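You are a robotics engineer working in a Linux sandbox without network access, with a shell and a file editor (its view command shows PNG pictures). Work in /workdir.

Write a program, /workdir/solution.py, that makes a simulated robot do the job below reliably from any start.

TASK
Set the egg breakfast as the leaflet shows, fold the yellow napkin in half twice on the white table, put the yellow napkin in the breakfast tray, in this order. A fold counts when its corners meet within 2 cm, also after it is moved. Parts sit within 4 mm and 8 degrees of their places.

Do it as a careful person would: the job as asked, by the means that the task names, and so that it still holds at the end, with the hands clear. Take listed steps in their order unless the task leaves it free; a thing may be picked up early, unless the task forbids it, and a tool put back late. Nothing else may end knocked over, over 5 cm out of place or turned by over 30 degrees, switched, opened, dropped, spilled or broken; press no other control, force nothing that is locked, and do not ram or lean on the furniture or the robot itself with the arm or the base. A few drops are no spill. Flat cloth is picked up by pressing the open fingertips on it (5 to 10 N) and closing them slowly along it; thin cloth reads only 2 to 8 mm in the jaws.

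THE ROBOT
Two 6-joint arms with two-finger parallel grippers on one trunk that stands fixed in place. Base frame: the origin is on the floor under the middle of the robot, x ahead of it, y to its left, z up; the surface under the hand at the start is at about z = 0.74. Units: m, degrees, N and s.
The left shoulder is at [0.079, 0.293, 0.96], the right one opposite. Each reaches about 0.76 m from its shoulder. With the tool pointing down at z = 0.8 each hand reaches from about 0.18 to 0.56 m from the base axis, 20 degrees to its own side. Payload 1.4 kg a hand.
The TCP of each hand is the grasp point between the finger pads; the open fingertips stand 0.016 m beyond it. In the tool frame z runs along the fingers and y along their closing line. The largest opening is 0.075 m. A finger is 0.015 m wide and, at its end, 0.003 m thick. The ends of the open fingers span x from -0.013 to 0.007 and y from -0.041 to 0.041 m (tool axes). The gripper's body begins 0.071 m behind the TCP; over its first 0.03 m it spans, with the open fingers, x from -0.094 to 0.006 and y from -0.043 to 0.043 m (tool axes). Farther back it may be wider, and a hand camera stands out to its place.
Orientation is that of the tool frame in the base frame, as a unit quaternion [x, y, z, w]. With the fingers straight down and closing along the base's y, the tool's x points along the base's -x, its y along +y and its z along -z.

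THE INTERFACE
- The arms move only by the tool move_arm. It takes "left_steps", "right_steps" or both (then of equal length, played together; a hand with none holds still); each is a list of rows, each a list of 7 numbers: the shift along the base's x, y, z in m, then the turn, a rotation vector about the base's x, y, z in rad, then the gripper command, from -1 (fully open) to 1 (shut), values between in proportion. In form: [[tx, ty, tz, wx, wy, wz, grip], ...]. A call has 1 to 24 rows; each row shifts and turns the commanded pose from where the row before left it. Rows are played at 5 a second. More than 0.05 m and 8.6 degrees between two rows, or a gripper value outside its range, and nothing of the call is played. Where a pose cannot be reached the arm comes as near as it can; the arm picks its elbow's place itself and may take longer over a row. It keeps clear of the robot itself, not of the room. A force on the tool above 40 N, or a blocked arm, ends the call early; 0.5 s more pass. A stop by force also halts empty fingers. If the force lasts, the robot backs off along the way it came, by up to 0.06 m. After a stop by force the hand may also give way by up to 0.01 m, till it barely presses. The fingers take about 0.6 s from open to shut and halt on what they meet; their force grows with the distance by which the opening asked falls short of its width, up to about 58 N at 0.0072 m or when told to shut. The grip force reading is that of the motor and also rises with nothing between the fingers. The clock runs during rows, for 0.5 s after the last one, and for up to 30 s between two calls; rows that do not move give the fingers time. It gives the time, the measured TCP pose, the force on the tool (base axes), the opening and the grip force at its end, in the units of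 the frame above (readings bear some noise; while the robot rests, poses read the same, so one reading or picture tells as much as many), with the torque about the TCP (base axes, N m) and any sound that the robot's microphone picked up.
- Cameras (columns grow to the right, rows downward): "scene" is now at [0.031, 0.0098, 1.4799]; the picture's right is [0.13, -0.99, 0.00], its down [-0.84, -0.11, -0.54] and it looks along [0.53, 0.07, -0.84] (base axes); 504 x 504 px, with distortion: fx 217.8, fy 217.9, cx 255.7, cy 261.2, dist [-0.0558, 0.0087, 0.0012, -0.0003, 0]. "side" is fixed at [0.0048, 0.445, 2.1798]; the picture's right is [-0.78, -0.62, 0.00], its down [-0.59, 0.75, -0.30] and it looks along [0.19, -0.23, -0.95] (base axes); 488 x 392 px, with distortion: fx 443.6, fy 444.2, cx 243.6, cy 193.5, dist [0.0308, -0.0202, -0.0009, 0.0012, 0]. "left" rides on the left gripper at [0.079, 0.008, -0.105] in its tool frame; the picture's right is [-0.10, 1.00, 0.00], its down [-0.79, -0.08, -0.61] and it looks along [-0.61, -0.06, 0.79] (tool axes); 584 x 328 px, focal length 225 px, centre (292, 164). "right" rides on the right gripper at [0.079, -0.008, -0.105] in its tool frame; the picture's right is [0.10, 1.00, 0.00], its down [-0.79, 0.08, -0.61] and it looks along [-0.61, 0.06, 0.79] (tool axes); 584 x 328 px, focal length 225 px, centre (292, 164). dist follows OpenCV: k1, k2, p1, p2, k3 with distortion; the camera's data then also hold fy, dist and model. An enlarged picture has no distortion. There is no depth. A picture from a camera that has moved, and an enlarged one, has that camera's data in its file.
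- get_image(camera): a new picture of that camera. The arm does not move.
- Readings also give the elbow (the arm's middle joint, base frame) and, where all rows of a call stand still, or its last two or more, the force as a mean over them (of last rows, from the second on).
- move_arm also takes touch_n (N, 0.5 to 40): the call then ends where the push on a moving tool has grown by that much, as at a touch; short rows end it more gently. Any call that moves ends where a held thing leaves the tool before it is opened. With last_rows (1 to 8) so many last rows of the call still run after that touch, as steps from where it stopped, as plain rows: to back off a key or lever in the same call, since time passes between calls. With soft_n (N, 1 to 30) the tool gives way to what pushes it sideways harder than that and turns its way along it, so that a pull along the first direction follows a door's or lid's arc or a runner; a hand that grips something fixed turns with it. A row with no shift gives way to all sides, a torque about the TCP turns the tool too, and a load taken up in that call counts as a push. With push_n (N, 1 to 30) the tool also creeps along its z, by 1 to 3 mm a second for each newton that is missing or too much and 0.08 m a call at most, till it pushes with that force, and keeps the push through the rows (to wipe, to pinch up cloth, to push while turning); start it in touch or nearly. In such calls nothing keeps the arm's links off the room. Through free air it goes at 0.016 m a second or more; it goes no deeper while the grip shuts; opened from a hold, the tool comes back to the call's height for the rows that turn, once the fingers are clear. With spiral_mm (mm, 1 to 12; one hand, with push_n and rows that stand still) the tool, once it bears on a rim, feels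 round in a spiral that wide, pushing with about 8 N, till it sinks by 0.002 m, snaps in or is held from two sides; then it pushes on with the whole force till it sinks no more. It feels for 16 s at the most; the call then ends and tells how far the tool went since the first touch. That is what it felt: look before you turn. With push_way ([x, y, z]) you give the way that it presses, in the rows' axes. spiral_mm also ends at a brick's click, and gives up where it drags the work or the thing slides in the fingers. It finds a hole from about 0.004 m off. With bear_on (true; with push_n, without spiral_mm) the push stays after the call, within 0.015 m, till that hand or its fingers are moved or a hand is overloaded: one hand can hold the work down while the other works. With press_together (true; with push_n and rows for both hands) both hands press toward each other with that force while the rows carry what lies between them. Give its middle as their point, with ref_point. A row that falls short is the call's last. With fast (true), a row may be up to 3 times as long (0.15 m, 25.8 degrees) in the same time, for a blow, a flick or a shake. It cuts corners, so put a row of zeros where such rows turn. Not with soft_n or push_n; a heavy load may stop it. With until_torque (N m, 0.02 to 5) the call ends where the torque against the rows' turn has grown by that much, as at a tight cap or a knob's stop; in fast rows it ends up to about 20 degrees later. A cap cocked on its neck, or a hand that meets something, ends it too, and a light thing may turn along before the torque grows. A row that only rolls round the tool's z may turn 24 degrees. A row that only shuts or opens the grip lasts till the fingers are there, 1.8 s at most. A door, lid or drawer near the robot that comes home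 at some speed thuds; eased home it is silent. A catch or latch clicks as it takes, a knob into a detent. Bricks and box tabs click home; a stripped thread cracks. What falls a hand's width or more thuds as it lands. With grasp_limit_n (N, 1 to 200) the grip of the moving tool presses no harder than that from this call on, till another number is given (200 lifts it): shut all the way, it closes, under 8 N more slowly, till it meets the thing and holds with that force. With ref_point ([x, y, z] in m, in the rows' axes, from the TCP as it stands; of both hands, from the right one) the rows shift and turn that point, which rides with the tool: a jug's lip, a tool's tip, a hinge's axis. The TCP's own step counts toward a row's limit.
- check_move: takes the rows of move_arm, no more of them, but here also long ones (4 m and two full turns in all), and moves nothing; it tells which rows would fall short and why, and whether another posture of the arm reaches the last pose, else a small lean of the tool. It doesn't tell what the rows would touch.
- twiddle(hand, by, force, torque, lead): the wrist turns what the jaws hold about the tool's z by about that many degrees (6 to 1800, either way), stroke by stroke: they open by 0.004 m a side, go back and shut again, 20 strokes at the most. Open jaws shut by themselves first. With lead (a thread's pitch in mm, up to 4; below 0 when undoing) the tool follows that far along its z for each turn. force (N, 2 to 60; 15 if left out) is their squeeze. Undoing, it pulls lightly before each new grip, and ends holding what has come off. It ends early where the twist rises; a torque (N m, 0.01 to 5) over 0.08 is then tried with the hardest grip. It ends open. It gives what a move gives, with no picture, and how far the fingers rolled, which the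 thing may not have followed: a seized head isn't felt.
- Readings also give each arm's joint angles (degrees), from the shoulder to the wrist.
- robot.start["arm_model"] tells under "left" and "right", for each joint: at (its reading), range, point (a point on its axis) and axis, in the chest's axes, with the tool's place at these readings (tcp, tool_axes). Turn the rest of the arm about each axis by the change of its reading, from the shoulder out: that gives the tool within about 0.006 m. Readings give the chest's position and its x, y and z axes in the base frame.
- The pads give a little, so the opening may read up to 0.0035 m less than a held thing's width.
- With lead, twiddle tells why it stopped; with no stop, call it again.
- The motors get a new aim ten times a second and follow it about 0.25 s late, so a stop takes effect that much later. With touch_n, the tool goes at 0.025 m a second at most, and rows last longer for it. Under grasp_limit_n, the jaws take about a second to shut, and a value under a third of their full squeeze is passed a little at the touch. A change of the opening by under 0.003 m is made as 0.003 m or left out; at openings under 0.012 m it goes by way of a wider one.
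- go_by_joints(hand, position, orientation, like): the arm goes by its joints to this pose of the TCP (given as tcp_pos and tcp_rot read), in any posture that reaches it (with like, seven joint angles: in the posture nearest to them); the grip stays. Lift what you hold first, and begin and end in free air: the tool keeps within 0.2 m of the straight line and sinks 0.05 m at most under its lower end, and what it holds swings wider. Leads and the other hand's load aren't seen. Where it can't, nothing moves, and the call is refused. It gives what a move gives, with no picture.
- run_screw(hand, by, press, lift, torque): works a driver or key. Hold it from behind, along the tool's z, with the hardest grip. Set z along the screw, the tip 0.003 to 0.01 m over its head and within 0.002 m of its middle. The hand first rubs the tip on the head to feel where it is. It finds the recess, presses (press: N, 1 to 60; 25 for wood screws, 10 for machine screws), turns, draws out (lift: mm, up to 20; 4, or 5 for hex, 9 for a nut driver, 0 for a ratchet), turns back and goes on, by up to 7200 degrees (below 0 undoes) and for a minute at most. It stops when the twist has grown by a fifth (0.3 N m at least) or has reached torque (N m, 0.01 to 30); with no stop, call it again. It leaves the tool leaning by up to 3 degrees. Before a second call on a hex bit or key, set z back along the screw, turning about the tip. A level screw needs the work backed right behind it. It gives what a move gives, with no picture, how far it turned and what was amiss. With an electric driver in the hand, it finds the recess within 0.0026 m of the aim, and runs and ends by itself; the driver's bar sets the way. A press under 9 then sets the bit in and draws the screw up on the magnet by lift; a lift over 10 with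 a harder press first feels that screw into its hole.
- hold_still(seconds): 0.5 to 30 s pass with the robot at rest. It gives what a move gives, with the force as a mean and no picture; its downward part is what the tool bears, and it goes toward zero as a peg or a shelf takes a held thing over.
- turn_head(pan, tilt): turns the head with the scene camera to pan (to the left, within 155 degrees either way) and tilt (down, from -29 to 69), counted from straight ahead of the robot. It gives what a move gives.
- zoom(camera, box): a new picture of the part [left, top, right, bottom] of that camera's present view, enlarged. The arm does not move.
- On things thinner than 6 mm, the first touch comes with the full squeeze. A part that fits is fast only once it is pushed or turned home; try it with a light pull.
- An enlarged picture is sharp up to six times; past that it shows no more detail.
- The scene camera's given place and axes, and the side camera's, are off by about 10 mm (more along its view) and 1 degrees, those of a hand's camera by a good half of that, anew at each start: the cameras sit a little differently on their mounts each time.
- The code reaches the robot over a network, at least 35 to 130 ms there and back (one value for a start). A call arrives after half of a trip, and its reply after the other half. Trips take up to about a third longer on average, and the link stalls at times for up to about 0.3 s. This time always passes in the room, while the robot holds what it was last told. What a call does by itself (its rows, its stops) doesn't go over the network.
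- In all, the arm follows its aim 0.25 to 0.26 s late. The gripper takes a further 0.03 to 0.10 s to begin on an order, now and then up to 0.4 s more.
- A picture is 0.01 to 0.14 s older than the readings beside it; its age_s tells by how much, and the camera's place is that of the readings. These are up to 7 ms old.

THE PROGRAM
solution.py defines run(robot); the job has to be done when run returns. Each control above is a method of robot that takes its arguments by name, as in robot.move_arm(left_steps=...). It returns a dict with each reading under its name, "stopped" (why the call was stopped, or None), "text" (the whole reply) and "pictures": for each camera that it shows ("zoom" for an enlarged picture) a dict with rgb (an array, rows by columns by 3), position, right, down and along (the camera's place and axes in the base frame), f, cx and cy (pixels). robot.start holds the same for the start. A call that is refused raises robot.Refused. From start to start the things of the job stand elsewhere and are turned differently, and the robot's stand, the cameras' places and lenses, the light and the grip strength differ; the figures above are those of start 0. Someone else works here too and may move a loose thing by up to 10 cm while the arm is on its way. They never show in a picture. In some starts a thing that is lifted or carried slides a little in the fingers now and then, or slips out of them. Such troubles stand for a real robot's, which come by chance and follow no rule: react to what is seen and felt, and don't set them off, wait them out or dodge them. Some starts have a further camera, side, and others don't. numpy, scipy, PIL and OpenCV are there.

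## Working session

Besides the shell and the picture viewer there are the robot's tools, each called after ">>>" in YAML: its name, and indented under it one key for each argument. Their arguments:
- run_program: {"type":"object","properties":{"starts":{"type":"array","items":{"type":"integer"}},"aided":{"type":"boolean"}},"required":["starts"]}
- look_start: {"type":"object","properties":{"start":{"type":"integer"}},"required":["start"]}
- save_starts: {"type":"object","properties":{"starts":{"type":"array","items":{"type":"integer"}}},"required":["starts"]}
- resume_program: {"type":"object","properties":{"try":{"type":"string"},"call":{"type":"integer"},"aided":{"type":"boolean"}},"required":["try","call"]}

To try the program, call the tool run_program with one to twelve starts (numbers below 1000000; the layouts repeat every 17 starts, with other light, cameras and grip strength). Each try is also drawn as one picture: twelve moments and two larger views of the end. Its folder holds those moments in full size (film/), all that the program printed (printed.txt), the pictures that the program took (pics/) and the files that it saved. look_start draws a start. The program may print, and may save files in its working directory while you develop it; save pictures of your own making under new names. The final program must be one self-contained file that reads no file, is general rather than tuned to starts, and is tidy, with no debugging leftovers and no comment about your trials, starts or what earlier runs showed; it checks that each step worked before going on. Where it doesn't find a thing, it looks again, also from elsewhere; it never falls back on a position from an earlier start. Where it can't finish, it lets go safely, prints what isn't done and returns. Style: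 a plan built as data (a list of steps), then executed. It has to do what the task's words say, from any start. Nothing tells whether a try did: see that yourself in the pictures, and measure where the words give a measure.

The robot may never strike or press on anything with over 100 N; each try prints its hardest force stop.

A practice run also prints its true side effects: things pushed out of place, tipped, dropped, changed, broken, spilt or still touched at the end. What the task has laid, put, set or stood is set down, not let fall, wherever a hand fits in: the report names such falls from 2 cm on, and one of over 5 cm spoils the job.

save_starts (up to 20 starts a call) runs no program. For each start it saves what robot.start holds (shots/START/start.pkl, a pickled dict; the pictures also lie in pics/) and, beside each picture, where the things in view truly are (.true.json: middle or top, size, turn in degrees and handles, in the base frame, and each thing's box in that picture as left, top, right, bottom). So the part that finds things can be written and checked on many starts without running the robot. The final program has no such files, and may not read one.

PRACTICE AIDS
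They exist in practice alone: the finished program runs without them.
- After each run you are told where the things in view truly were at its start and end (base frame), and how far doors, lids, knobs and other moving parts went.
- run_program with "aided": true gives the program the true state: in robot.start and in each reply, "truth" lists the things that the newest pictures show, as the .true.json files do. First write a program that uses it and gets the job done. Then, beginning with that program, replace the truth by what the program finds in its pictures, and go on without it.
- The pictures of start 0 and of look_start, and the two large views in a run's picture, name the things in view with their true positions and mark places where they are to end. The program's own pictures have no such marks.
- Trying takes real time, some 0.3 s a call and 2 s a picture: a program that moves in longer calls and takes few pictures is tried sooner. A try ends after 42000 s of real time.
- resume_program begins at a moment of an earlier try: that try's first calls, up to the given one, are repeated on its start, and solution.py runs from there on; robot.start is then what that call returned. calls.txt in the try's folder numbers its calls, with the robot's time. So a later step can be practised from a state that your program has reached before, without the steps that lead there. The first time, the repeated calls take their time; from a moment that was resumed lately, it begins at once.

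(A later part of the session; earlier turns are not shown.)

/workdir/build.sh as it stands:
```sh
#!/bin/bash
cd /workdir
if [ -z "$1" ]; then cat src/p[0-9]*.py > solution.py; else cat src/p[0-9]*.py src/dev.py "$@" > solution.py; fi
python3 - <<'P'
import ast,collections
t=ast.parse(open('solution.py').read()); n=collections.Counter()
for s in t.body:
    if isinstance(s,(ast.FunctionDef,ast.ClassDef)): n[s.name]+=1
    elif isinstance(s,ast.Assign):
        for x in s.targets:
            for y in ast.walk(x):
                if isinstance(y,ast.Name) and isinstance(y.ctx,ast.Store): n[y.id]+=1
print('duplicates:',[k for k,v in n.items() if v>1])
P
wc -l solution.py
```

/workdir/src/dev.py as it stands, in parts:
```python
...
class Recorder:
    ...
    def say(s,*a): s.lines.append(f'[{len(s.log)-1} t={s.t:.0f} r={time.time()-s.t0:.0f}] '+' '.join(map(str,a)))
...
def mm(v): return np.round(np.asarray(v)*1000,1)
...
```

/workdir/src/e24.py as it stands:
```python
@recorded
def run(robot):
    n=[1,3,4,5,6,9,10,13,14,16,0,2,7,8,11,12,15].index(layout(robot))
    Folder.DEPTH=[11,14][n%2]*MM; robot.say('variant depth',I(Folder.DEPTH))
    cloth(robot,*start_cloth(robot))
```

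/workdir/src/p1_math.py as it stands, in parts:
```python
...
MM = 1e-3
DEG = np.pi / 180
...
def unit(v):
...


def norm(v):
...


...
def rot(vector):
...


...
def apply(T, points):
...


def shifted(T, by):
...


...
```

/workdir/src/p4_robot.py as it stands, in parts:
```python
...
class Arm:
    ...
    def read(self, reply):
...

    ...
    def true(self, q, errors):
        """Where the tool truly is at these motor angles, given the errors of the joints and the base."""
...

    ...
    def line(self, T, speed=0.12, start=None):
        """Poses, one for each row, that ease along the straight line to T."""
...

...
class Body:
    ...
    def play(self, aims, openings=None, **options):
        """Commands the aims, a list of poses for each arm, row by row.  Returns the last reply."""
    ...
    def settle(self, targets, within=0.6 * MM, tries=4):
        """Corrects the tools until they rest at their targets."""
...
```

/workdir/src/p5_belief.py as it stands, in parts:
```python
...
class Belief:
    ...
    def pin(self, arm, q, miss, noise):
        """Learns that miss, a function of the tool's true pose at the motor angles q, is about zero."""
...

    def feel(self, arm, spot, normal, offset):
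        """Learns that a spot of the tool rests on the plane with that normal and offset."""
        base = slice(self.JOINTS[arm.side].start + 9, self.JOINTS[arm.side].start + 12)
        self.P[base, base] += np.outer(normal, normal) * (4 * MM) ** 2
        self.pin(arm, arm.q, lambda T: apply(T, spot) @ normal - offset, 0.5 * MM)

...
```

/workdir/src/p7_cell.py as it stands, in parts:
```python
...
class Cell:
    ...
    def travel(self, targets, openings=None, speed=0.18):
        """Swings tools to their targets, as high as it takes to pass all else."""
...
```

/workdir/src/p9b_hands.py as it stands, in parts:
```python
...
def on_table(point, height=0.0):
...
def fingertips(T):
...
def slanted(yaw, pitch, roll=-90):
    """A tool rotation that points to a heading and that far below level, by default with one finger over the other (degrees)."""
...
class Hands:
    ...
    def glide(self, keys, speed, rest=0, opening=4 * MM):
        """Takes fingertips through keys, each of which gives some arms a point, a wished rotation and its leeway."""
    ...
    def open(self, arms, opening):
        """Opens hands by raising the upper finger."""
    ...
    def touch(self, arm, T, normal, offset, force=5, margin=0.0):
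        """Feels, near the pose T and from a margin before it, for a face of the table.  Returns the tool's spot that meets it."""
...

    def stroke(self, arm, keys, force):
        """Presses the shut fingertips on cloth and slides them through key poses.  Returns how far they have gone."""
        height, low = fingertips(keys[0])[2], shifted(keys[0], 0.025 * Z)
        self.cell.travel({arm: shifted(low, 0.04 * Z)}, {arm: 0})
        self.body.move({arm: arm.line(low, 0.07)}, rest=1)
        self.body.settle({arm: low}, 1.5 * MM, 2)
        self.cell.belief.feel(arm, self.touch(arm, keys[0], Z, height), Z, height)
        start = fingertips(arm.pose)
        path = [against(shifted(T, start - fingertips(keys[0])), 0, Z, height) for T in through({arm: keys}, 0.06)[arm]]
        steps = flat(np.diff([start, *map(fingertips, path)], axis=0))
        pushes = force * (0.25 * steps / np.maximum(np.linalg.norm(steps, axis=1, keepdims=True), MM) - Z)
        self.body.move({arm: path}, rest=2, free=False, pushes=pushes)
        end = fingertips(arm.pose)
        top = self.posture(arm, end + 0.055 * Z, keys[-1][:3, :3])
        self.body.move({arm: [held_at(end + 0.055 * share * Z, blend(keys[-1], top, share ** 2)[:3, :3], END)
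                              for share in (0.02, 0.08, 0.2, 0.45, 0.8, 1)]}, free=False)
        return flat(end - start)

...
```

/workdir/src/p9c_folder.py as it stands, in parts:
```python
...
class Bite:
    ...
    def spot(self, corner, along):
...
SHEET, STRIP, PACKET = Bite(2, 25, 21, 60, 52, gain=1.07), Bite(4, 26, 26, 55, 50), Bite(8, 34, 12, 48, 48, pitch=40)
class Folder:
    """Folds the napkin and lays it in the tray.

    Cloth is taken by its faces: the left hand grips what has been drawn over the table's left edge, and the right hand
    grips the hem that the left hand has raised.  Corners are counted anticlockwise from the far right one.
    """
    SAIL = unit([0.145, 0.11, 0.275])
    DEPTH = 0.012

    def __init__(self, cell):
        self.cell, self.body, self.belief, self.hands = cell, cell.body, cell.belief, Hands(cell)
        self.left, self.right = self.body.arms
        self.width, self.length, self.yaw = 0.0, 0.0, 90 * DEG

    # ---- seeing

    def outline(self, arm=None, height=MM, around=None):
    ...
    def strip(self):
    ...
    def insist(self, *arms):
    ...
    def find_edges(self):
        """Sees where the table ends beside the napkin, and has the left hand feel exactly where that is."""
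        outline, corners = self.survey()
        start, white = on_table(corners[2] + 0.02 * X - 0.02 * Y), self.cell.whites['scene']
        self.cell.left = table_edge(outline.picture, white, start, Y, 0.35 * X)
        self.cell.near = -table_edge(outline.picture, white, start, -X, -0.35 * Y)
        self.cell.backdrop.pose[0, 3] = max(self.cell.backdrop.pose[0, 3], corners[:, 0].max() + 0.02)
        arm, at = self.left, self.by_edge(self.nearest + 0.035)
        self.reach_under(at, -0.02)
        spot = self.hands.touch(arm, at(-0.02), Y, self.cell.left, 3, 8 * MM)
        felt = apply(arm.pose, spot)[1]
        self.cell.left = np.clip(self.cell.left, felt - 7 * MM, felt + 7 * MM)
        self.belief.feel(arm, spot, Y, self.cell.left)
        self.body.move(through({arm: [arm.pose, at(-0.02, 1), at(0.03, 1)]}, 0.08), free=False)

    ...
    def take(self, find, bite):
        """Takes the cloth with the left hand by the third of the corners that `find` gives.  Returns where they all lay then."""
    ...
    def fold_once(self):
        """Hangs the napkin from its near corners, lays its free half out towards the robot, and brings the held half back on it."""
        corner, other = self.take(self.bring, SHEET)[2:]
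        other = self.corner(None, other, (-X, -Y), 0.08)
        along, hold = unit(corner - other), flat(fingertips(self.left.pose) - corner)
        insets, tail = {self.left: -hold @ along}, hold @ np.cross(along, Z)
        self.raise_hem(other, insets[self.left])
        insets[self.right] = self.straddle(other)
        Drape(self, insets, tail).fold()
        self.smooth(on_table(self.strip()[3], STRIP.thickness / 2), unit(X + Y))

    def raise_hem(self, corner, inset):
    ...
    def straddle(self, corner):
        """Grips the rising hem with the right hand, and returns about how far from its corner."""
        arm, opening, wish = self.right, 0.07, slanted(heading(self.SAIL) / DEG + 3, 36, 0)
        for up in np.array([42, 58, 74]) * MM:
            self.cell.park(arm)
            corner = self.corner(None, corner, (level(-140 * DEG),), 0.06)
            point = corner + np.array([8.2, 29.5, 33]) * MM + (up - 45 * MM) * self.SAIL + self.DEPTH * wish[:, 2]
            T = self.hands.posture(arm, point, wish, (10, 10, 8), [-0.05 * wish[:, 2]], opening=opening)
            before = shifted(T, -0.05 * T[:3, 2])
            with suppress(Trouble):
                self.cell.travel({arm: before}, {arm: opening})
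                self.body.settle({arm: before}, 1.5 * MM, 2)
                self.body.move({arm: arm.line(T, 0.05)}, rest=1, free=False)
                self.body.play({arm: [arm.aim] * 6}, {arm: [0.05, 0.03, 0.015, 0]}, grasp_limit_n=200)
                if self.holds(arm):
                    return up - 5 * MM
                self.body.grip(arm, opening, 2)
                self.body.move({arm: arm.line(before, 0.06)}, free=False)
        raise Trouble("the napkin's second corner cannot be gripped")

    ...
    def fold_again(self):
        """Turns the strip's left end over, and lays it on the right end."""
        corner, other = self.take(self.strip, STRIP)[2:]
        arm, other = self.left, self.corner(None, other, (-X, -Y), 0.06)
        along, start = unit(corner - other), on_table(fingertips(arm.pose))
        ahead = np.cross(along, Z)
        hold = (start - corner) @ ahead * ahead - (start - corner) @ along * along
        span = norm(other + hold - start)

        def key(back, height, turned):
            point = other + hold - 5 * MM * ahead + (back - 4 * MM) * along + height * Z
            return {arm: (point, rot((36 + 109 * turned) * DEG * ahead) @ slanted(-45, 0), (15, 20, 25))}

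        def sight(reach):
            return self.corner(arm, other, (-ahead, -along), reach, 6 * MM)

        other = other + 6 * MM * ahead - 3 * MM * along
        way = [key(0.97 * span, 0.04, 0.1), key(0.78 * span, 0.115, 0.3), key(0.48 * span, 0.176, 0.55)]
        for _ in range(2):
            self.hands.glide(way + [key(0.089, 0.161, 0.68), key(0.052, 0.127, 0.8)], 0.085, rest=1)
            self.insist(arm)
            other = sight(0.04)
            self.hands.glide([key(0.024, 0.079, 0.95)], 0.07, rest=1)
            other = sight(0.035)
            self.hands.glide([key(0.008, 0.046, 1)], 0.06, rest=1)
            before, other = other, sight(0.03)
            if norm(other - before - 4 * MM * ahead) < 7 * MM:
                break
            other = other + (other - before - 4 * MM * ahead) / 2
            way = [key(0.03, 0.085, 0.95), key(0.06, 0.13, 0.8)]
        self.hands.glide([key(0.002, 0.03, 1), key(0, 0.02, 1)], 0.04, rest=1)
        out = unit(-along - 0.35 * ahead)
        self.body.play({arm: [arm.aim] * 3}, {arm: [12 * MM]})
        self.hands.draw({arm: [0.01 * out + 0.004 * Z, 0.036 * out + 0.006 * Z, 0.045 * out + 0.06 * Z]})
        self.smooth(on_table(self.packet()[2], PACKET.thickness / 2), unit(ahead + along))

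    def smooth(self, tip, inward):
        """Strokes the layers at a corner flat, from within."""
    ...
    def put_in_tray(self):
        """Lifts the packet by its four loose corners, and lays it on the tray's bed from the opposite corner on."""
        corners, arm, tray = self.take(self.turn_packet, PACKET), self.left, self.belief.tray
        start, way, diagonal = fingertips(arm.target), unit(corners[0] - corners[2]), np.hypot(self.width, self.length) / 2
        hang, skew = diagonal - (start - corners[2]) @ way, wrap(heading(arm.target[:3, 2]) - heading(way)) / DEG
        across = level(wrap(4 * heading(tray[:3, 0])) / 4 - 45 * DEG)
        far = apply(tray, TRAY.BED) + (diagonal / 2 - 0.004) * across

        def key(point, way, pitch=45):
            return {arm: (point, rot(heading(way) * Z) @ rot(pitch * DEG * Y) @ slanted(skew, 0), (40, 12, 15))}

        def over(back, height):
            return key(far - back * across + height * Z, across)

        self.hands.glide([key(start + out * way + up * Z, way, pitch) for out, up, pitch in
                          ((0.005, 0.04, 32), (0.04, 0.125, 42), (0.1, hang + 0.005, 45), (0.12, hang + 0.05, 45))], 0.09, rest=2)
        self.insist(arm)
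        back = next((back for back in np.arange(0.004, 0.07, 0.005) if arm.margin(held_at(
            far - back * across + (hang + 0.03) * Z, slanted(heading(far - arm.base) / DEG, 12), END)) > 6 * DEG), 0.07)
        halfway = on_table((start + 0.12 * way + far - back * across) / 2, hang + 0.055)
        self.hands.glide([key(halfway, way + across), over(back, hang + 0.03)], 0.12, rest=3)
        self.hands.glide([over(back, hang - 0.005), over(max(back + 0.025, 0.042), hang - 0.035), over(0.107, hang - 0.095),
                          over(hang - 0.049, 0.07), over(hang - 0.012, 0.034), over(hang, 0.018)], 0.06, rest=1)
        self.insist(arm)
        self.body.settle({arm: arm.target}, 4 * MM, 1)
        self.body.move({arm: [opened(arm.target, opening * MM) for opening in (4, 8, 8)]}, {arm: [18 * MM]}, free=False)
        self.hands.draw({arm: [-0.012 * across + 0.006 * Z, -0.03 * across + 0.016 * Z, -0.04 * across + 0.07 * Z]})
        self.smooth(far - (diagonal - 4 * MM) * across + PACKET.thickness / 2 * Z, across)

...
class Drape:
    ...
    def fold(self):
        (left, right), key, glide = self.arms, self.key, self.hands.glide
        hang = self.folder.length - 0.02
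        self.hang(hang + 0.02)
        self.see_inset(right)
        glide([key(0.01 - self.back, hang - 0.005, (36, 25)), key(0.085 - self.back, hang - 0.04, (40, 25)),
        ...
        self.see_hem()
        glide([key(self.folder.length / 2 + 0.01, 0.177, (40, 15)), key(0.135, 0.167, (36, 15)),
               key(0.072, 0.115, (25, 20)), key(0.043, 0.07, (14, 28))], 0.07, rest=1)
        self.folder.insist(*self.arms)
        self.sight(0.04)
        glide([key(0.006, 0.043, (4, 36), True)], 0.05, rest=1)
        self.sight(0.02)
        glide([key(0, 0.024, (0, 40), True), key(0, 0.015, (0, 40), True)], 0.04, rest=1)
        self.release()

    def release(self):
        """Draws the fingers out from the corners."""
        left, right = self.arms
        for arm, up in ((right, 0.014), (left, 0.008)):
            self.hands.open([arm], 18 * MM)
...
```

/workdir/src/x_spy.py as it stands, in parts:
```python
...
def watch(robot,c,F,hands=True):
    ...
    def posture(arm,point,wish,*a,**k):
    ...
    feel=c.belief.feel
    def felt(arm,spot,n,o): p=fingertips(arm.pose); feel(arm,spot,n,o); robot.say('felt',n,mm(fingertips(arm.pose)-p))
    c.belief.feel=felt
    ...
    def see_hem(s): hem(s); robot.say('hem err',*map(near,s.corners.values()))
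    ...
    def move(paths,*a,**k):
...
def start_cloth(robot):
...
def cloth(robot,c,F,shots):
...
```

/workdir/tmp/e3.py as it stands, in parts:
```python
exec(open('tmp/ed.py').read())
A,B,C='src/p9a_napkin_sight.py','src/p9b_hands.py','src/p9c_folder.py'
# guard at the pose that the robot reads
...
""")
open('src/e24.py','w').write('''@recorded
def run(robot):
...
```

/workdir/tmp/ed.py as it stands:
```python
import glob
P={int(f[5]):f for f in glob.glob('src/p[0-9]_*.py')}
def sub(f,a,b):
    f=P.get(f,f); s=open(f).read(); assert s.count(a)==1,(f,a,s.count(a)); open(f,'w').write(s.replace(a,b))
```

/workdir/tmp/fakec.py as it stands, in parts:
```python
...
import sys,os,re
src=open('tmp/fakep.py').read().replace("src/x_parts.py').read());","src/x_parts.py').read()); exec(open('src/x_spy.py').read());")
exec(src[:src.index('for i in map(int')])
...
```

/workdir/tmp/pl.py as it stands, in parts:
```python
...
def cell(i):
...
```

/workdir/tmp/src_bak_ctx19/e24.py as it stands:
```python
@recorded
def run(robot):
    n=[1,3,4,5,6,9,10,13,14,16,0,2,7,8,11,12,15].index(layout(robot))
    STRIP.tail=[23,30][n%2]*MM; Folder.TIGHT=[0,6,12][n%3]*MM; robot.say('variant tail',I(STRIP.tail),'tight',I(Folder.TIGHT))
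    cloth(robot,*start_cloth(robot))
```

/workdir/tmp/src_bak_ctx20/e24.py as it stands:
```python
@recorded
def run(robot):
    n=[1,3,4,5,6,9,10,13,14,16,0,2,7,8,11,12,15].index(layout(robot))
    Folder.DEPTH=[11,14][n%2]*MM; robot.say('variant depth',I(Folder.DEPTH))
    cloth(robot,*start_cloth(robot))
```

```bash
cd /workdir && cat > tmp/e1.py <<'E'
exec(open('tmp/ed.py').read()); C='src/p9c_folder.py'
sub(5,'''    def feel(self, arm, spot, normal, offset):
        """Learns that a spot of the tool rests on the plane with that normal and offset."""''','''    def feel(self, arm, spot, normal, offset, q=None):
        """Learns that a spot of the tool rests on the plane with that normal and offset, now or at the motor angles q."""''')
sub(5,"self.pin(arm, arm.q, lambda T: apply(T, spot)","self.pin(arm, arm.q if q is None else q, lambda T: apply(T, spot)")
sub('src/x_spy.py',"def felt(arm,spot,n,o): p=fingertips(arm.pose); feel(arm,spot,n,o); robot.say('felt',n,mm(fingertips(arm.pose)-p))",
 "def felt(arm,spot,n,o,q=None):\n        at=lambda:fingertips(arm.true(arm.q if q is None else q,arm.errors)); p=at(); feel(arm,spot,n,o,q); robot.say('felt' if q is None else 'rehearsed',n,mm(at()-p))")
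sub(C,"np.clip(self.cell.left, felt - 7 * MM, felt + 7 * MM)","np.clip(self.cell.left, felt - 15 * MM, felt + 5 * MM)")
sub(C,'''        self.smooth(on_table(self.strip()[3], STRIP.thickness / 2), unit(X + Y))
''','')
sub(C,'''        corner, other = self.take(self.strip, STRIP)[2:]
        arm, other = self.left, self.corner(None, other, (-X, -Y), 0.06)
''','''        arm, spot = self.left, on_table(self.strip()[3] + 0.045 * X + 0.03 * Y, STRIP.thickness)

        def wish(ahead, turned):
            return rot((36 + 109 * turned) * DEG * ahead) @ slanted(-45, 0), (15, 20, 25)

        touched, q = self.hands.probe(arm, spot, *wish(X, 1))
        corner, other = self.take(self.strip, STRIP)[2:]
        other = self.corner(None, other, (-X, -Y), 0.06)
''')
sub(C,'''        span = norm(other + hold - start)

        def key(back, height, turned):
            point = other + hold - 5 * MM * ahead + (back - 4 * MM) * along + height * Z
            return {arm: (point, rot((36 + 109 * turned) * DEG * ahead) @ slanted(-45, 0), (15, 20, 25))}

        def sight(reach):
            return self.corner(arm, other, (-ahead, -along), reach, 6 * MM)
''','''        span = norm(other + hold - start)
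        self.belief.feel(arm, touched, Z, spot[2], q)

        def key(back, height, turned):
            return {arm: (other + hold + 4 * MM * ahead + (back - 4 * MM) * along + height * Z, *wish(ahead, turned))}

        def sight(reach):
            return self.corner(arm, other, (-ahead, -along), reach, 3 * MM)
''')
sub(C,'''        other = other + 6 * MM * ahead - 3 * MM * along
        way = [key(0.97 * span, 0.04, 0.1), key(0.78 * span, 0.115, 0.3), key(0.48 * span, 0.176, 0.55)]
        for _ in range(2):
            self.hands.glide(way + [key(0.089, 0.161, 0.68), key(0.052, 0.127, 0.8)], 0.085, rest=1)
''','''        other = other + 2 * MM * ahead - 5 * MM * along
        way = [key(0.97 * span, 0.04, 0.1), key(0.78 * span, 0.112, 0.3), key(0.48 * span, 0.172, 0.55)]
        for _ in range(2):
            self.hands.glide(way + [key(0.089, 0.156, 0.68), key(0.052, 0.121, 0.8)], 0.085, rest=1)
''')
sub(C,'''            self.hands.glide([key(0.024, 0.079, 0.95)], 0.07, rest=1)
            other = sight(0.035)
            self.hands.glide([key(0.008, 0.046, 1)], 0.06, rest=1)
            before, other = other, sight(0.03)
            if norm(other - before - 4 * MM * ahead) < 7 * MM:
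                break
            other = other + (other - before - 4 * MM * ahead) / 2
            way = [key(0.03, 0.085, 0.95), key(0.06, 0.13, 0.8)]
        self.hands.glide([key(0.002, 0.03, 1), key(0, 0.02, 1)], 0.04, rest=1)
        out = unit(-along - 0.35 * ahead)
        self.body.play({arm: [arm.aim] * 3}, {arm: [12 * MM]})
''','''            self.hands.glide([key(0.022, 0.073, 0.95)], 0.07, rest=1)
            other = sight(0.035)
            self.hands.glide([key(0.006, 0.04, 1)], 0.06, rest=1)
            before, other = other, sight(0.03)
            if norm(other - before) < 7 * MM:
                break
            other = other + (other - before) / 2
            way = [key(0.03, 0.08, 0.95), key(0.06, 0.125, 0.8)]
        self.hands.glide([key(0.001, 0.026, 1), key(0, 0.016, 1)], 0.04, rest=1)
        out = unit(-along - 0.35 * ahead)
        self.body.play({arm: [arm.aim] * 3}, {arm: [12 * MM]})
''')
sub('src/p9b_hands.py','''    def stroke(self, arm, keys, force):''','''    def probe(self, arm, point, wish, leeway):
        """Feels for the top at a point, in about the wished posture.  Returns the tool's spot and the motor angles at the touch."""
        T = self.posture(arm, point, wish, leeway, [0.07 * Z], room=14 * MM)
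        self.cell.travel({arm: shifted(T, 0.07 * Z)}, {arm: 0})
        self.body.move({arm: arm.line(shifted(T, 0.03 * Z), 0.07)}, rest=1)
        touched = self.touch(arm, T, Z, point[2], 4, 12 * MM), arm.q
        self.body.move({arm: arm.line(shifted(T, 0.07 * Z), 0.07, arm.pose)}, free=False)
        return touched

    def stroke(self, arm, keys, force):''')
sub(C,'''        def over(back, height):
            return key(far - back * across + height * Z, across)
''','''        def over(back, height, pitch=45):
            return key(far - back * across + height * Z, across, pitch)
''')
sub(C,'''                          over(hang - 0.049, 0.07), over(hang - 0.012, 0.034), over(hang, 0.018)], 0.06, rest=1)
        self.insist(arm)
        self.body.settle({arm: arm.target}, 4 * MM, 1)
''','''                          over(hang - 0.049, 0.07, 38), over(hang - 0.012, 0.04, 31), over(hang, 0.026, 28)], 0.06, rest=1)
        self.insist(arm)
''')
sub(C,'''        glide([key(self.folder.length / 2 + 0.01, 0.177, (40, 15)), key(0.135, 0.167, (36, 15)),
               key(0.072, 0.115, (25, 20)), key(0.043, 0.07, (14, 28))], 0.07, rest=1)
''','''        glide([key(self.folder.length / 2 + 0.01, 0.177, (40, 15))], 0.07)
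        self.see_hem()
        glide([key(0.135, 0.167, (36, 15)), key(0.072, 0.115, (25, 20)), key(0.043, 0.07, (14, 26))], 0.07, rest=1)
''')
sub(C,"key(0.006, 0.043, (4, 36), True)","key(0.006, 0.043, (4, 28), True)")
sub(C,"[key(0, 0.024, (0, 40), True), key(0, 0.015, (0, 40), True)]","[key(0, 0.024, (0, 28), True), key(0, 0.015, (0, 28), True)]")
sub(C,"((right, 0.014), (left, 0.008))","((right, 0.011), (left, 0.008))")
sub(C,"    DEPTH = 0.012\n","")
sub(C,"self.DEPTH * wish[:, 2]","13 * MM * wish[:, 2]")
open('src/e24.py','w').write('''@recorded
def run(robot):
    cloth(robot,*start_cloth(robot))
''')
E
python3 tmp/e1.py; sed -i 's/^Belief.feel=.*/Belief.feel=lambda *a:None/' tmp/fakec.py; time python3 tmp/fakec.py src/e24.py 1 10 13 16 | grep -E "==|J[0-9]|TROUBLE|ENDED|Error|rror" | cut -c1-170
```

```text
== 1 33 s
== 10 20 s
== 13 20 s
== 16 21 s
real	1m35.340s
user	1m33.427s
sys	0m0.851s
```

```bash
cd /workdir && ./build.sh src/x_spy.py src/e24.py
```

```text
duplicates: []
2730 solution.py
```

>>> run_program:
  starts: [187,188,189,190,191,192,193,196,197,200,201,203]
  aided: true

```text
start 187: the program ran to its end; ended at 413 s after 236 calls; force stops 0; side effects: none; picture: runs/032_start187/film.png
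truly, at the start (base frame, m): breakfast tray middle [0.46, -0.02, 0.751], turned -96.0 degrees; egg cup middle [0.412, -0.222, 0.765], turned -91.0 degrees; brown boiled egg middle [0.511, -0.377, 0.768], turned -163.0 degrees; egg cup middle [0.43, -0.411, 0.761], turned 118.0 degrees; white boiled egg middle [0.487, -0.224, 0.776], turned -91.0 degrees; salt shaker middle [0.562, -0.225, 0.772], turned -91.0 degrees; pepper shaker middle [0.561, -0.293, 0.772], turned -91.0 degrees; wooden egg spoon middle [0.331, -0.256, 0.756], turned -91.0 degrees; yellow napkin middle [0.44, 0.291, 0.742], its own corners [[0.619, 0.115, 0.74], [0.62, 0.469, 0.74], [0.26, 0.465, 0.74], [0.259, 0.116, 0.74]], 100% lying open; white table top [0.596, -0.19, 0.74], turned 90.0 degrees; breakfast tray top [0.403, -0.014, 0.746], turned -96.0 degrees; egg cup tray middle [0.436, -0.257, 0.748], turned -91.0 degrees
truly, at the end (base frame, m): breakfast tray middle [0.46, -0.024, 0.751], turned -96.0 degrees; egg cup middle [0.412, -0.222, 0.765], turned -91.0 degrees; brown boiled egg middle [0.511, -0.377, 0.768], turned -163.0 degrees; egg cup middle [0.43, -0.411, 0.761], turned 118.0 degrees; white boiled egg middle [0.487, -0.224, 0.776], turned -91.0 degrees; salt shaker middle [0.562, -0.225, 0.772], turned -91.0 degrees; pepper shaker middle [0.561, -0.293, 0.772], turned -91.0 degrees; wooden egg spoon middle [0.331, -0.256, 0.756], turned -91.0 degrees; yellow napkin middle [0.387, 0.003, 0.755], its own corners [[0.329, 0.095, 0.746], [0.32, 0.085, 0.752], [0.315, 0.091, 0.747], [0.324, 0.084, 0.747]], 23% lying open; white table top [0.596, -0.19, 0.74], turned 90.0 degrees; breakfast tray top [0.403, -0.018, 0.746], turned -96.0 degrees

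start 188: the program ran to its end; ended at 348 s after 202 calls; force stops 0; side effects: none; picture: runs/032_start188/film.png
truly, at the start (base frame, m): breakfast tray middle [0.444, -0.028, 0.751], turned -95.0 degrees; egg cup middle [0.431, -0.229, 0.765], turned -87.0 degrees; brown boiled egg middle [0.509, -0.292, 0.776], turned -87.0 degrees; egg cup middle [0.435, -0.297, 0.765], turned -87.0 degrees; white boiled egg middle [0.424, -0.412, 0.768], turned 34.0 degrees; salt shaker middle [0.58, -0.22, 0.772], turned -87.0 degrees; pepper shaker middle [0.584, -0.288, 0.772], turned -87.0 degrees; wooden egg spoon middle [0.353, -0.268, 0.756], turned -87.0 degrees; yellow napkin middle [0.444, 0.319, 0.742], its own corners [[0.623, 0.143, 0.74], [0.624, 0.496, 0.74], [0.264, 0.494, 0.74], [0.263, 0.144, 0.74]], 100% lying open; white table top [0.596, -0.19, 0.74], turned 90.0 degrees; breakfast tray top [0.387, -0.024, 0.746], turned -95.0 degrees; egg cup tray middle [0.458, -0.261, 0.748], turned -87.0 degrees
truly, at the end (base frame, m): breakfast tray middle [0.444, -0.028, 0.751], turned -95.0 degrees; egg cup middle [0.431, -0.229, 0.765], turned -87.0 degrees; brown boiled egg middle [0.509, -0.292, 0.776], turned -87.0 degrees; egg cup middle [0.435, -0.297, 0.765], turned -87.0 degrees; white boiled egg middle [0.424, -0.412, 0.768], turned 34.0 degrees; salt shaker middle [0.58, -0.22, 0.772], turned -87.0 degrees; pepper shaker middle [0.584, -0.288, 0.772], turned -87.0 degrees; wooden egg spoon middle [0.353, -0.268, 0.756], turned -87.0 degrees; yellow napkin middle [0.364, 0.004, 0.753], its own corners [[0.294, 0.079, 0.746], [0.287, 0.076, 0.764], [0.286, 0.063, 0.755], [0.293, 0.07, 0.747]], 23% lying open; white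 table top [0.596, -0.19, 0.74], turned 90.0 degrees; breakfast tray top [0.387, -0.024, 0.746], turned -95.0 degrees

start 189: the program ran to its end; ended at 410 s after 237 calls; force stops 0; side effects: none; picture: runs/032_start189/film.png
truly, at the start (base frame, m): breakfast tray middle [0.522, -0.155, 0.751], turned -84.0 degrees; egg cup middle [0.528, -0.554, 0.761], turned 168.0 degrees; brown boiled egg middle [0.538, -0.445, 0.776], turned -94.0 degrees; egg cup middle [0.465, -0.41, 0.765], turned 130.0 degrees; white boiled egg middle [0.542, -0.377, 0.776], turned -94.0 degrees; salt shaker middle [0.617, -0.382, 0.772], turned -94.0 degrees; pepper shaker middle [0.613, -0.45, 0.772], turned -94.0 degrees; wooden egg spoon middle [0.385, -0.401, 0.756], turned -94.0 degrees; yellow napkin middle [0.515, 0.129, 0.742], its own corners [[0.693, -0.049, 0.74], [0.696, 0.305, 0.74], [0.336, 0.304, 0.74], [0.333, -0.045, 0.74]], 100% lying open; white table top [0.646, -0.34, 0.74], turned 90.0 degrees; breakfast tray top [0.465, -0.162, 0.746], turned -84.0 degrees; egg cup tray middle [0.49, -0.407, 0.748], turned -94.0 degrees
truly, at the end (base frame, m): breakfast tray middle [0.522, -0.16, 0.751], turned -83.0 degrees; egg cup middle [0.528, -0.554, 0.761], turned 168.0 degrees; brown boiled egg middle [0.538, -0.445, 0.776], turned -94.0 degrees; egg cup middle [0.465, -0.41, 0.765], turned 130.0 degrees; white boiled egg middle [0.542, -0.377, 0.776], turned -94.0 degrees; salt shaker middle [0.617, -0.382, 0.772], turned -94.0 degrees; pepper shaker middle [0.613, -0.45, 0.772], turned -94.0 degrees; wooden egg spoon middle [0.385, -0.401, 0.756], turned -94.0 degrees; yellow napkin middle [0.44, -0.145, 0.752], its own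 corners [[0.356, -0.071, 0.746], [0.358, -0.07, 0.749], [0.354, -0.085, 0.749], [0.348, -0.094, 0.748]], 24% lying open; white table top [0.646, -0.34, 0.74], turned 90.0 degrees; breakfast tray top [0.465, -0.167, 0.746], turned -83.0 degrees

start 190: the program ran to its end; ended at 229 s after 142 calls; force stops 0; side effects: none; picture: runs/032_start190/film.png
truly, at the start (base frame, m): breakfast tray middle [0.502, -0.083, 0.751], turned -82.0 degrees; egg cup middle [0.483, -0.276, 0.765], turned -90.0 degrees; brown boiled egg middle [0.47, -0.344, 0.772], turned -161.0 degrees; egg cup middle [0.489, -0.45, 0.761], turned -88.0 degrees; white boiled egg middle [0.558, -0.276, 0.776], turned -90.0 degrees; salt shaker middle [0.633, -0.276, 0.772], turned -90.0 degrees; pepper shaker middle [0.633, -0.344, 0.772], turned -90.0 degrees; wooden egg spoon middle [0.403, -0.311, 0.756], turned -90.0 degrees; yellow napkin middle [0.484, 0.279, 0.742], its own corners [[0.669, 0.109, 0.74], [0.657, 0.463, 0.74], [0.298, 0.447, 0.74], [0.309, 0.098, 0.74]], 100% lying open; white table top [0.646, -0.24, 0.74], turned 90.0 degrees; breakfast tray top [0.445, -0.091, 0.746], turned -82.0 degrees; egg cup tray middle [0.508, -0.31, 0.748], turned -90.0 degrees
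truly, at the end (base frame, m): breakfast tray middle [0.502, -0.083, 0.751], turned -82.0 degrees; egg cup middle [0.483, -0.276, 0.765], turned -90.0 degrees; brown boiled egg middle [0.47, -0.344, 0.772], turned -161.0 degrees; egg cup middle [0.489, -0.45, 0.761], turned -88.0 degrees; white boiled egg middle [0.558, -0.276, 0.776], turned -90.0 degrees; salt shaker middle [0.633, -0.276, 0.772], turned -90.0 degrees; pepper shaker middle [0.633, -0.344, 0.772], turned -90.0 degrees; wooden egg spoon middle [0.403, -0.311, 0.756], turned -90.0 degrees; yellow napkin middle [0.451, 0.256, 0.751], its own corners [[0.405, 0.13, 0.74], [0.387, 0.36, 0.788], [0.409, 0.13, 0.761], [0.391, 0.141, 0.743]], 31% lying open; white table top [0.646, -0.24, 0.74], turned 90.0 degrees; breakfast tray top [0.445, -0.091, 0.746], turned -82.0 degrees
ended: the fold has not come out square

start 191: the program ran to its end; ended at 416 s after 244 calls; force stops 0; side effects: none; picture: runs/032_start191/film.png
truly, at the start (base frame, m): breakfast tray middle [0.393, -0.063, 0.751], turned -92.0 degrees; egg cup middle [0.384, -0.296, 0.765], turned 29.0 degrees; brown boiled egg middle [0.45, -0.438, 0.768], turned 110.0 degrees; egg cup middle [0.37, -0.423, 0.761], turned -35.0 degrees; white boiled egg middle [0.461, -0.27, 0.776], turned -89.0 degrees; salt shaker middle [0.536, -0.268, 0.772], turned -89.0 degrees; pepper shaker middle [0.537, -0.336, 0.772], turned -89.0 degrees; wooden egg spoon middle [0.306, -0.308, 0.756], turned -89.0 degrees; yellow napkin middle [0.409, 0.259, 0.742], its own corners [[0.607, 0.104, 0.74], [0.567, 0.456, 0.74], [0.21, 0.412, 0.74], [0.249, 0.064, 0.74]], 100% lying open; white table top [0.546, -0.24, 0.74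], turned 90.0 degrees; breakfast tray top [0.336, -0.061, 0.746], turned -92.0 degrees; egg cup tray middle [0.411, -0.305, 0.748], turned -89.0 degrees
truly, at the end (base frame, m): breakfast tray middle [0.392, -0.068, 0.751], turned -91.0 degrees; egg cup middle [0.384, -0.296, 0.765], turned 29.0 degrees; brown boiled egg middle [0.45, -0.438, 0.768], turned 110.0 degrees; egg cup middle [0.37, -0.423, 0.761], turned -35.0 degrees; white boiled egg middle [0.461, -0.27, 0.776], turned -89.0 degrees; salt shaker middle [0.536, -0.268, 0.772], turned -89.0 degrees; pepper shaker middle [0.537, -0.336, 0.772], turned -89.0 degrees; wooden egg spoon middle [0.306, -0.308, 0.756], turned -89.0 degrees; yellow napkin middle [0.31, -0.033, 0.752], its own corners [[0.235, 0.039, 0.746], [0.235, 0.029, 0.763], [0.234, 0.032, 0.757], [0.229, 0.027, 0.758]], 23% lying open; white table top [0.546, -0.24, 0.74], turned 90.0 degrees; breakfast tray top [0.334, -0.066, 0.746], turned -91.0 degrees

start 192: the program ran to its end; ended at 364 s after 214 calls; force stops 0; side effects: none; picture: runs/032_start192/film.png
truly, at the start (base frame, m): breakfast tray middle [0.479, -0.115, 0.751], turned -90.0 degrees; egg cup middle [0.425, -0.315, 0.765], turned -91.0 degrees; brown boiled egg middle [0.51, -0.504, 0.768], turned 26.0 degrees; egg cup middle [0.423, -0.383, 0.765], turned -91.0 degrees; white boiled egg middle [0.5, -0.317, 0.776], turned -91.0 degrees; salt shaker middle [0.575, -0.319, 0.772], turned -91.0 degrees; pepper shaker middle [0.573, -0.387, 0.772], turned -91.0 degrees; wooden egg spoon middle [0.344, -0.348, 0.756], turned -91.0 degrees; yellow napkin middle [0.443, 0.202, 0.742], its own corners [[0.612, 0.016, 0.74],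 [0.632, 0.369, 0.74], [0.273, 0.386, 0.74], [0.252, 0.038, 0.74]], 100% lying open; white table top [0.596, -0.29, 0.74], turned 90.0 degrees; breakfast tray top [0.421, -0.115, 0.746], turned -90.0 degrees; egg cup tray middle [0.449, -0.35, 0.748], turned -91.0 degrees
truly, at the end (base frame, m): breakfast tray middle [0.479, -0.115, 0.751], turned -90.0 degrees; egg cup middle [0.425, -0.315, 0.765], turned -91.0 degrees; brown boiled egg middle [0.51, -0.504, 0.768], turned 26.0 degrees; egg cup middle [0.423, -0.383, 0.765], turned -91.0 degrees; white boiled egg middle [0.5, -0.317, 0.776], turned -91.0 degrees; salt shaker middle [0.575, -0.319, 0.772], turned -91.0 degrees; pepper shaker middle [0.573, -0.387, 0.772], turned -91.0 degrees; wooden egg spoon middle [0.344, -0.348, 0.756], turned -91.0 degrees; yellow napkin middle [0.411, -0.098, 0.754], its own corners [[0.33, -0.016, 0.746], [0.343, -0.018, 0.747], [0.334, -0.023, 0.747], [0.33, -0.021, 0.747]], 24% lying open; white table top [0.596, -0.29, 0.74], turned 90.0 degrees; breakfast tray top [0.421, -0.115, 0.746], turned -90.0 degrees

start 193: the program ran to its end; ended at 377 s after 227 calls; force stops 0; side effects: none; picture: runs/032_start193/film.png
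truly, at the start (base frame, m): breakfast tray middle [0.467, -0.162, 0.751], turned -89.0 degrees; egg cup middle [0.482, -0.537, 0.761], turned -26.0 degrees; brown boiled egg middle [0.508, -0.444, 0.776], turned -90.0 degrees; egg cup middle [0.407, -0.39, 0.765], turned 98.0 degrees; white boiled egg middle [0.407, -0.529, 0.768], turned 108.0 degrees; salt shaker middle [0.583, -0.376, 0.772], turned -90.0 degrees; pepper shaker middle [0.583, -0.444, 0.772], turned -90.0 degrees; wooden egg spoon middle [0.353, -0.41, 0.756], turned -90.0 degrees; yellow napkin middle [0.442, 0.173, 0.742], its own corners [[0.633, 0.011, 0.74], [0.608, 0.363, 0.74], [0.25, 0.334, 0.74], [0.274, -0.014, 0.74]], 100% lying open; white table top [0.596, -0.34, 0.74], turned 90.0 degrees; breakfast tray top [0.409, -0.162, 0.746], turned -89.0 degrees; egg cup tray middle [0.458, -0.41, 0.748], turned -90.0 degrees
truly, at the end (base frame, m): breakfast tray middle [0.467, -0.162, 0.751], turned -89.0 degrees; egg cup middle [0.482, -0.537, 0.761], turned -26.0 degrees; brown boiled egg middle [0.508, -0.444, 0.776], turned -90.0 degrees; egg cup middle [0.407, -0.39, 0.765], turned 98.0 degrees; white boiled egg middle [0.407, -0.529, 0.768], turned 108.0 degrees; salt shaker middle [0.583, -0.376, 0.772], turned -90.0 degrees; pepper shaker middle [0.583, -0.444, 0.772], turned -90.0 degrees; wooden egg spoon middle [0.353, -0.41, 0.756], turned -90.0 degrees; yellow napkin middle [0.384, -0.131, 0.754], its own corners [[0.308, -0.052, 0.746], [0.31, -0.057, 0.755], [0.308, -0.068, 0.756], [0.307, -0.051, 0.749]], 24% lying open; white table top [0.596, -0.34, 0.74], turned 90.0 degrees; breakfast tray top [0.409, -0.162, 0.746], turned -89.0 degrees; egg cup tray middle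 [0.458, -0.41, 0.748], turned -90.0 degrees

start 196: the program ran to its end; ended at 329 s after 197 calls; force stops 0; side effects: none; picture: runs/032_start196/film.png
truly, at the start (base frame, m): breakfast tray middle [0.526, -0.123, 0.751], turned -92.0 degrees; egg cup middle [0.513, -0.317, 0.765], turned -172.0 degrees; brown boiled egg middle [0.451, -0.481, 0.768], turned -64.0 degrees; egg cup middle [0.496, -0.393, 0.765], turned -89.0 degrees; white boiled egg middle [0.549, -0.484, 0.768], turned -4.0 degrees; salt shaker middle [0.645, -0.323, 0.772], turned -89.0 degrees; pepper shaker middle [0.646, -0.391, 0.772], turned -89.0 degrees; wooden egg spoon middle [0.416, -0.36, 0.756], turned -89.0 degrees; yellow napkin middle [0.529, 0.217, 0.742], its own corners [[0.695, 0.029, 0.74], [0.72, 0.382, 0.74], [0.361, 0.403, 0.74], [0.336, 0.055, 0.74]], 100% lying open; white table top [0.646, -0.29, 0.74], turned 90.0 degrees; breakfast tray top [0.469, -0.121, 0.746], turned -92.0 degrees; egg cup tray middle [0.521, -0.359, 0.748], turned -89.0 degrees
truly, at the end (base frame, m): breakfast tray middle [0.526, -0.123, 0.751], turned -92.0 degrees; egg cup middle [0.513, -0.317, 0.765], turned -172.0 degrees; brown boiled egg middle [0.451, -0.481, 0.768], turned -64.0 degrees; egg cup middle [0.496, -0.393, 0.765], turned -89.0 degrees; white boiled egg middle [0.549, -0.484, 0.768], turned -4.0 degrees; salt shaker middle [0.645, -0.323, 0.772], turned -89.0 degrees; pepper shaker middle [0.646, -0.391, 0.772], turned -89.0 degrees; wooden egg spoon middle [0.416, -0.36, 0.756], turned -89.0 degrees; yellow napkin middle [0.457, -0.105, 0.753], its own corners [[0.378, -0.036, 0.746], [0.388, -0.045, 0.76], [0.381, -0.04,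 0.751], [0.368, -0.034, 0.749]], 24% lying open; white table top [0.646, -0.29, 0.74], turned 90.0 degrees; breakfast tray top [0.469, -0.121, 0.746], turned -92.0 degrees

start 197: the program ran to its end; ended at 372 s after 211 calls; force stops 0; side effects: none; picture: runs/032_start197/film.png
truly, at the start (base frame, m): breakfast tray middle [0.525, -0.217, 0.751], turned -93.0 degrees; egg cup middle [0.482, -0.416, 0.765], turned -89.0 degrees; brown boiled egg middle [0.56, -0.587, 0.768], turned 35.0 degrees; egg cup middle [0.452, -0.602, 0.761], turned 121.0 degrees; white boiled egg middle [0.512, -0.475, 0.772], turned -4.0 degrees; salt shaker middle [0.632, -0.412, 0.772], turned -89.0 degrees; pepper shaker middle [0.634, -0.48, 0.772], turned -89.0 degrees; wooden egg spoon middle [0.403, -0.453, 0.756], turned -89.0 degrees; yellow napkin middle [0.523, 0.123, 0.742], its own corners [[0.702, -0.053, 0.74], [0.703, 0.3, 0.74], [0.343, 0.298, 0.74], [0.341, -0.052, 0.74]], 100% lying open; white table top [0.646, -0.39, 0.74], turned 90.0 degrees; breakfast tray top [0.467, -0.214, 0.746], turned -93.0 degrees; egg cup tray middle [0.508, -0.45, 0.748], turned -89.0 degrees
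truly, at the end (base frame, m): breakfast tray middle [0.525, -0.217, 0.751], turned -93.0 degrees; egg cup middle [0.482, -0.416, 0.765], turned -89.0 degrees; brown boiled egg middle [0.56, -0.587, 0.768], turned 35.0 degrees; egg cup middle [0.452, -0.602, 0.761], turned 121.0 degrees; white boiled egg middle [0.512, -0.475, 0.772], turned -4.0 degrees; salt shaker middle [0.632, -0.412, 0.772], turned -89.0 degrees; pepper shaker middle [0.634, -0.48, 0.772], turned -89.0 degrees; wooden egg spoon middle [0.403, -0.453, 0.756], turned -89.0 degrees; yellow napkin middle [0.458, -0.197, 0.753], its own corners [[0.381, -0.119, 0.746], [0.385, -0.115, 0.746], [0.378, -0.122, 0.747], [0.384, -0.121, 0.747]], 23% lying open; white table top [0.646, -0.39, 0.74], turned 90.0 degrees; breakfast tray top [0.467, -0.214, 0.746], turned -93.0 degrees

start 200: the program ran to its end; ended at 383 s after 212 calls; force stops 0; side effects: none; picture: runs/032_start200/film.png
truly, at the start (base frame, m): breakfast tray middle [0.41, -0.108, 0.751], turned 92.0 degrees; egg cup middle [0.356, -0.319, 0.765], turned -115.0 degrees; brown boiled egg middle [0.384, -0.514, 0.768], turned 157.0 degrees; egg cup middle [0.456, -0.465, 0.761], turned 6.0 degrees; white boiled egg middle [0.454, -0.322, 0.776], turned -92.0 degrees; salt shaker middle [0.529, -0.324, 0.772], turned -92.0 degrees; pepper shaker middle [0.527, -0.392, 0.772], turned -92.0 degrees; wooden egg spoon middle [0.298, -0.351, 0.756], turned -92.0 degrees; yellow napkin middle [0.421, 0.199, 0.742], its own corners [[0.6, 0.023, 0.74], [0.601, 0.376, 0.74], [0.24, 0.373, 0.74], [0.24, 0.024, 0.74]], 100% lying open; white table top [0.546, -0.29, 0.74], turned 90.0 degrees; breakfast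 tray top [0.467, -0.106, 0.746], turned 92.0 degrees; egg cup tray middle [0.403, -0.354, 0.748], turned -92.0 degrees
truly, at the end (base frame, m): breakfast tray middle [0.41, -0.108, 0.751], turned 92.0 degrees; egg cup middle [0.356, -0.319, 0.765], turned -115.0 degrees; brown boiled egg middle [0.384, -0.514, 0.768], turned 157.0 degrees; egg cup middle [0.456, -0.465, 0.761], turned 6.0 degrees; white boiled egg middle [0.454, -0.322, 0.776], turned -92.0 degrees; salt shaker middle [0.529, -0.324, 0.772], turned -92.0 degrees; pepper shaker middle [0.527, -0.392, 0.772], turned -92.0 degrees; wooden egg spoon middle [0.298, -0.351, 0.756], turned -92.0 degrees; yellow napkin middle [0.447, -0.085, 0.756], its own corners [[0.373, -0.004, 0.746], [0.372, -0.004, 0.748], [0.359, -0.024, 0.746], [0.371, -0.015, 0.747]], 22% lying open; white table top [0.546, -0.29, 0.74], turned 90.0 degrees; breakfast tray top [0.467, -0.106, 0.746], turned 92.0 degrees; egg cup tray middle [0.403, -0.354, 0.748], turned -92.0 degrees

start 201: the program ran to its end; ended at 380 s after 221 calls; force stops 0; side effects: none; picture: runs/032_start201/film.png
truly, at the start (base frame, m): breakfast tray middle [0.477, -0.071, 0.751], turned 92.0 degrees; egg cup middle [0.405, -0.352, 0.765], turned 90.0 degrees; brown boiled egg middle [0.398, -0.307, 0.765], turned 53.0 degrees; egg cup middle [0.5, -0.441, 0.761], turned 12.0 degrees; white boiled egg middle [0.428, -0.456, 0.768], turned -26.0 degrees; salt shaker middle [0.583, -0.276, 0.772], turned -90.0 degrees; pepper shaker middle [0.583, -0.344, 0.772], turned -90.0 degrees; wooden egg spoon middle [0.353, -0.311, 0.756], turned -90.0 degrees; yellow napkin middle [0.471, 0.249, 0.742], its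 own corners [[0.65, 0.073, 0.74], [0.651, 0.426, 0.74], [0.29, 0.423, 0.74], [0.29, 0.074, 0.74]], 100% lying open; white table top [0.596, -0.24, 0.74], turned 90.0 degrees; breakfast tray top [0.535, -0.069, 0.746], turned 92.0 degrees; egg cup tray middle [0.458, -0.31, 0.748], turned -90.0 degrees
truly, at the end (base frame, m): breakfast tray middle [0.477, -0.071, 0.751], turned 92.0 degrees; egg cup middle [0.405, -0.352, 0.765], turned 90.0 degrees; brown boiled egg middle [0.398, -0.307, 0.765], turned 53.0 degrees; egg cup middle [0.5, -0.441, 0.761], turned 12.0 degrees; white boiled egg middle [0.428, -0.456, 0.768], turned -26.0 degrees; salt shaker middle [0.583, -0.276, 0.772], turned -90.0 degrees; pepper shaker middle [0.583, -0.344, 0.772], turned -90.0 degrees; wooden egg spoon middle [0.353, -0.311, 0.756], turned -90.0 degrees; yellow napkin middle [0.515, -0.044, 0.755], its own corners [[0.432, -0.005, 0.746], [0.44, 0.012, 0.755], [0.431, -0.001, 0.754], [0.43, 0.006, 0.746]], 21% lying open; white table top [0.596, -0.24, 0.74], turned 90.0 degrees; breakfast tray top [0.535, -0.069, 0.746], turned 92.0 degrees

start 203: the program ran to its end; ended at 392 s after 223 calls; force stops 0; side effects: none; picture: runs/032_start203/film.png
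truly, at the start (base frame, m): breakfast tray middle [0.495, -0.242, 0.751], turned -92.0 degrees; egg cup middle [0.439, -0.506, 0.765], turned 89.0 degrees; brown boiled egg middle [0.508, -0.494, 0.776], turned -90.0 degrees; egg cup middle [0.479, -0.614, 0.761], turned 131.0 degrees; white boiled egg middle [0.508, -0.426, 0.776], turned -90.0 degrees; salt shaker middle [0.583, -0.426, 0.772], turned -90.0 degrees; pepper shaker middle [0.583, -0.494, 0.772], turned -90.0 degrees; wooden egg spoon middle [0.353, -0.46, 0.756], turned -90.0 degrees; yellow napkin middle [0.473, 0.113, 0.742], its own corners [[0.623, -0.089, 0.74], [0.678, 0.26, 0.74], [0.321, 0.312, 0.74], [0.267, -0.033, 0.74]], 100% lying open; white table top [0.596, -0.39, 0.74], turned 90.0 degrees; breakfast tray top [0.437, -0.24, 0.746], turned -92.0 degrees; egg cup tray middle [0.458, -0.46, 0.748], turned -90.0 degrees
truly, at the end (base frame, m): breakfast tray middle [0.495, -0.242, 0.751], turned -92.0 degrees; egg cup middle [0.439, -0.506, 0.765], turned 89.0 degrees; brown boiled egg middle [0.508, -0.494, 0.776], turned -90.0 degrees; egg cup middle [0.479, -0.614, 0.761], turned 131.0 degrees; white boiled egg middle [0.508, -0.426, 0.776], turned -90.0 degrees; salt shaker middle [0.583, -0.426, 0.772], turned -90.0 degrees; pepper shaker middle [0.583, -0.494, 0.772], turned -90.0 degrees; wooden egg spoon middle [0.353, -0.46, 0.756], turned -90.0 degrees; yellow napkin middle [0.407, -0.204, 0.753], its own corners [[0.333, -0.138, 0.766], [0.335, -0.14, 0.775], [0.344, -0.139, 0.772], [0.332, -0.144, 0.767]], 22% lying open; white table top [0.596, -0.39, 0.74], turned 90.0 degrees; breakfast tray top [0.438, -0.24, 0.746], turned -92.0 degrees; egg cup tray middle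 [0.458, -0.46, 0.748], turned -90.0 degrees
```

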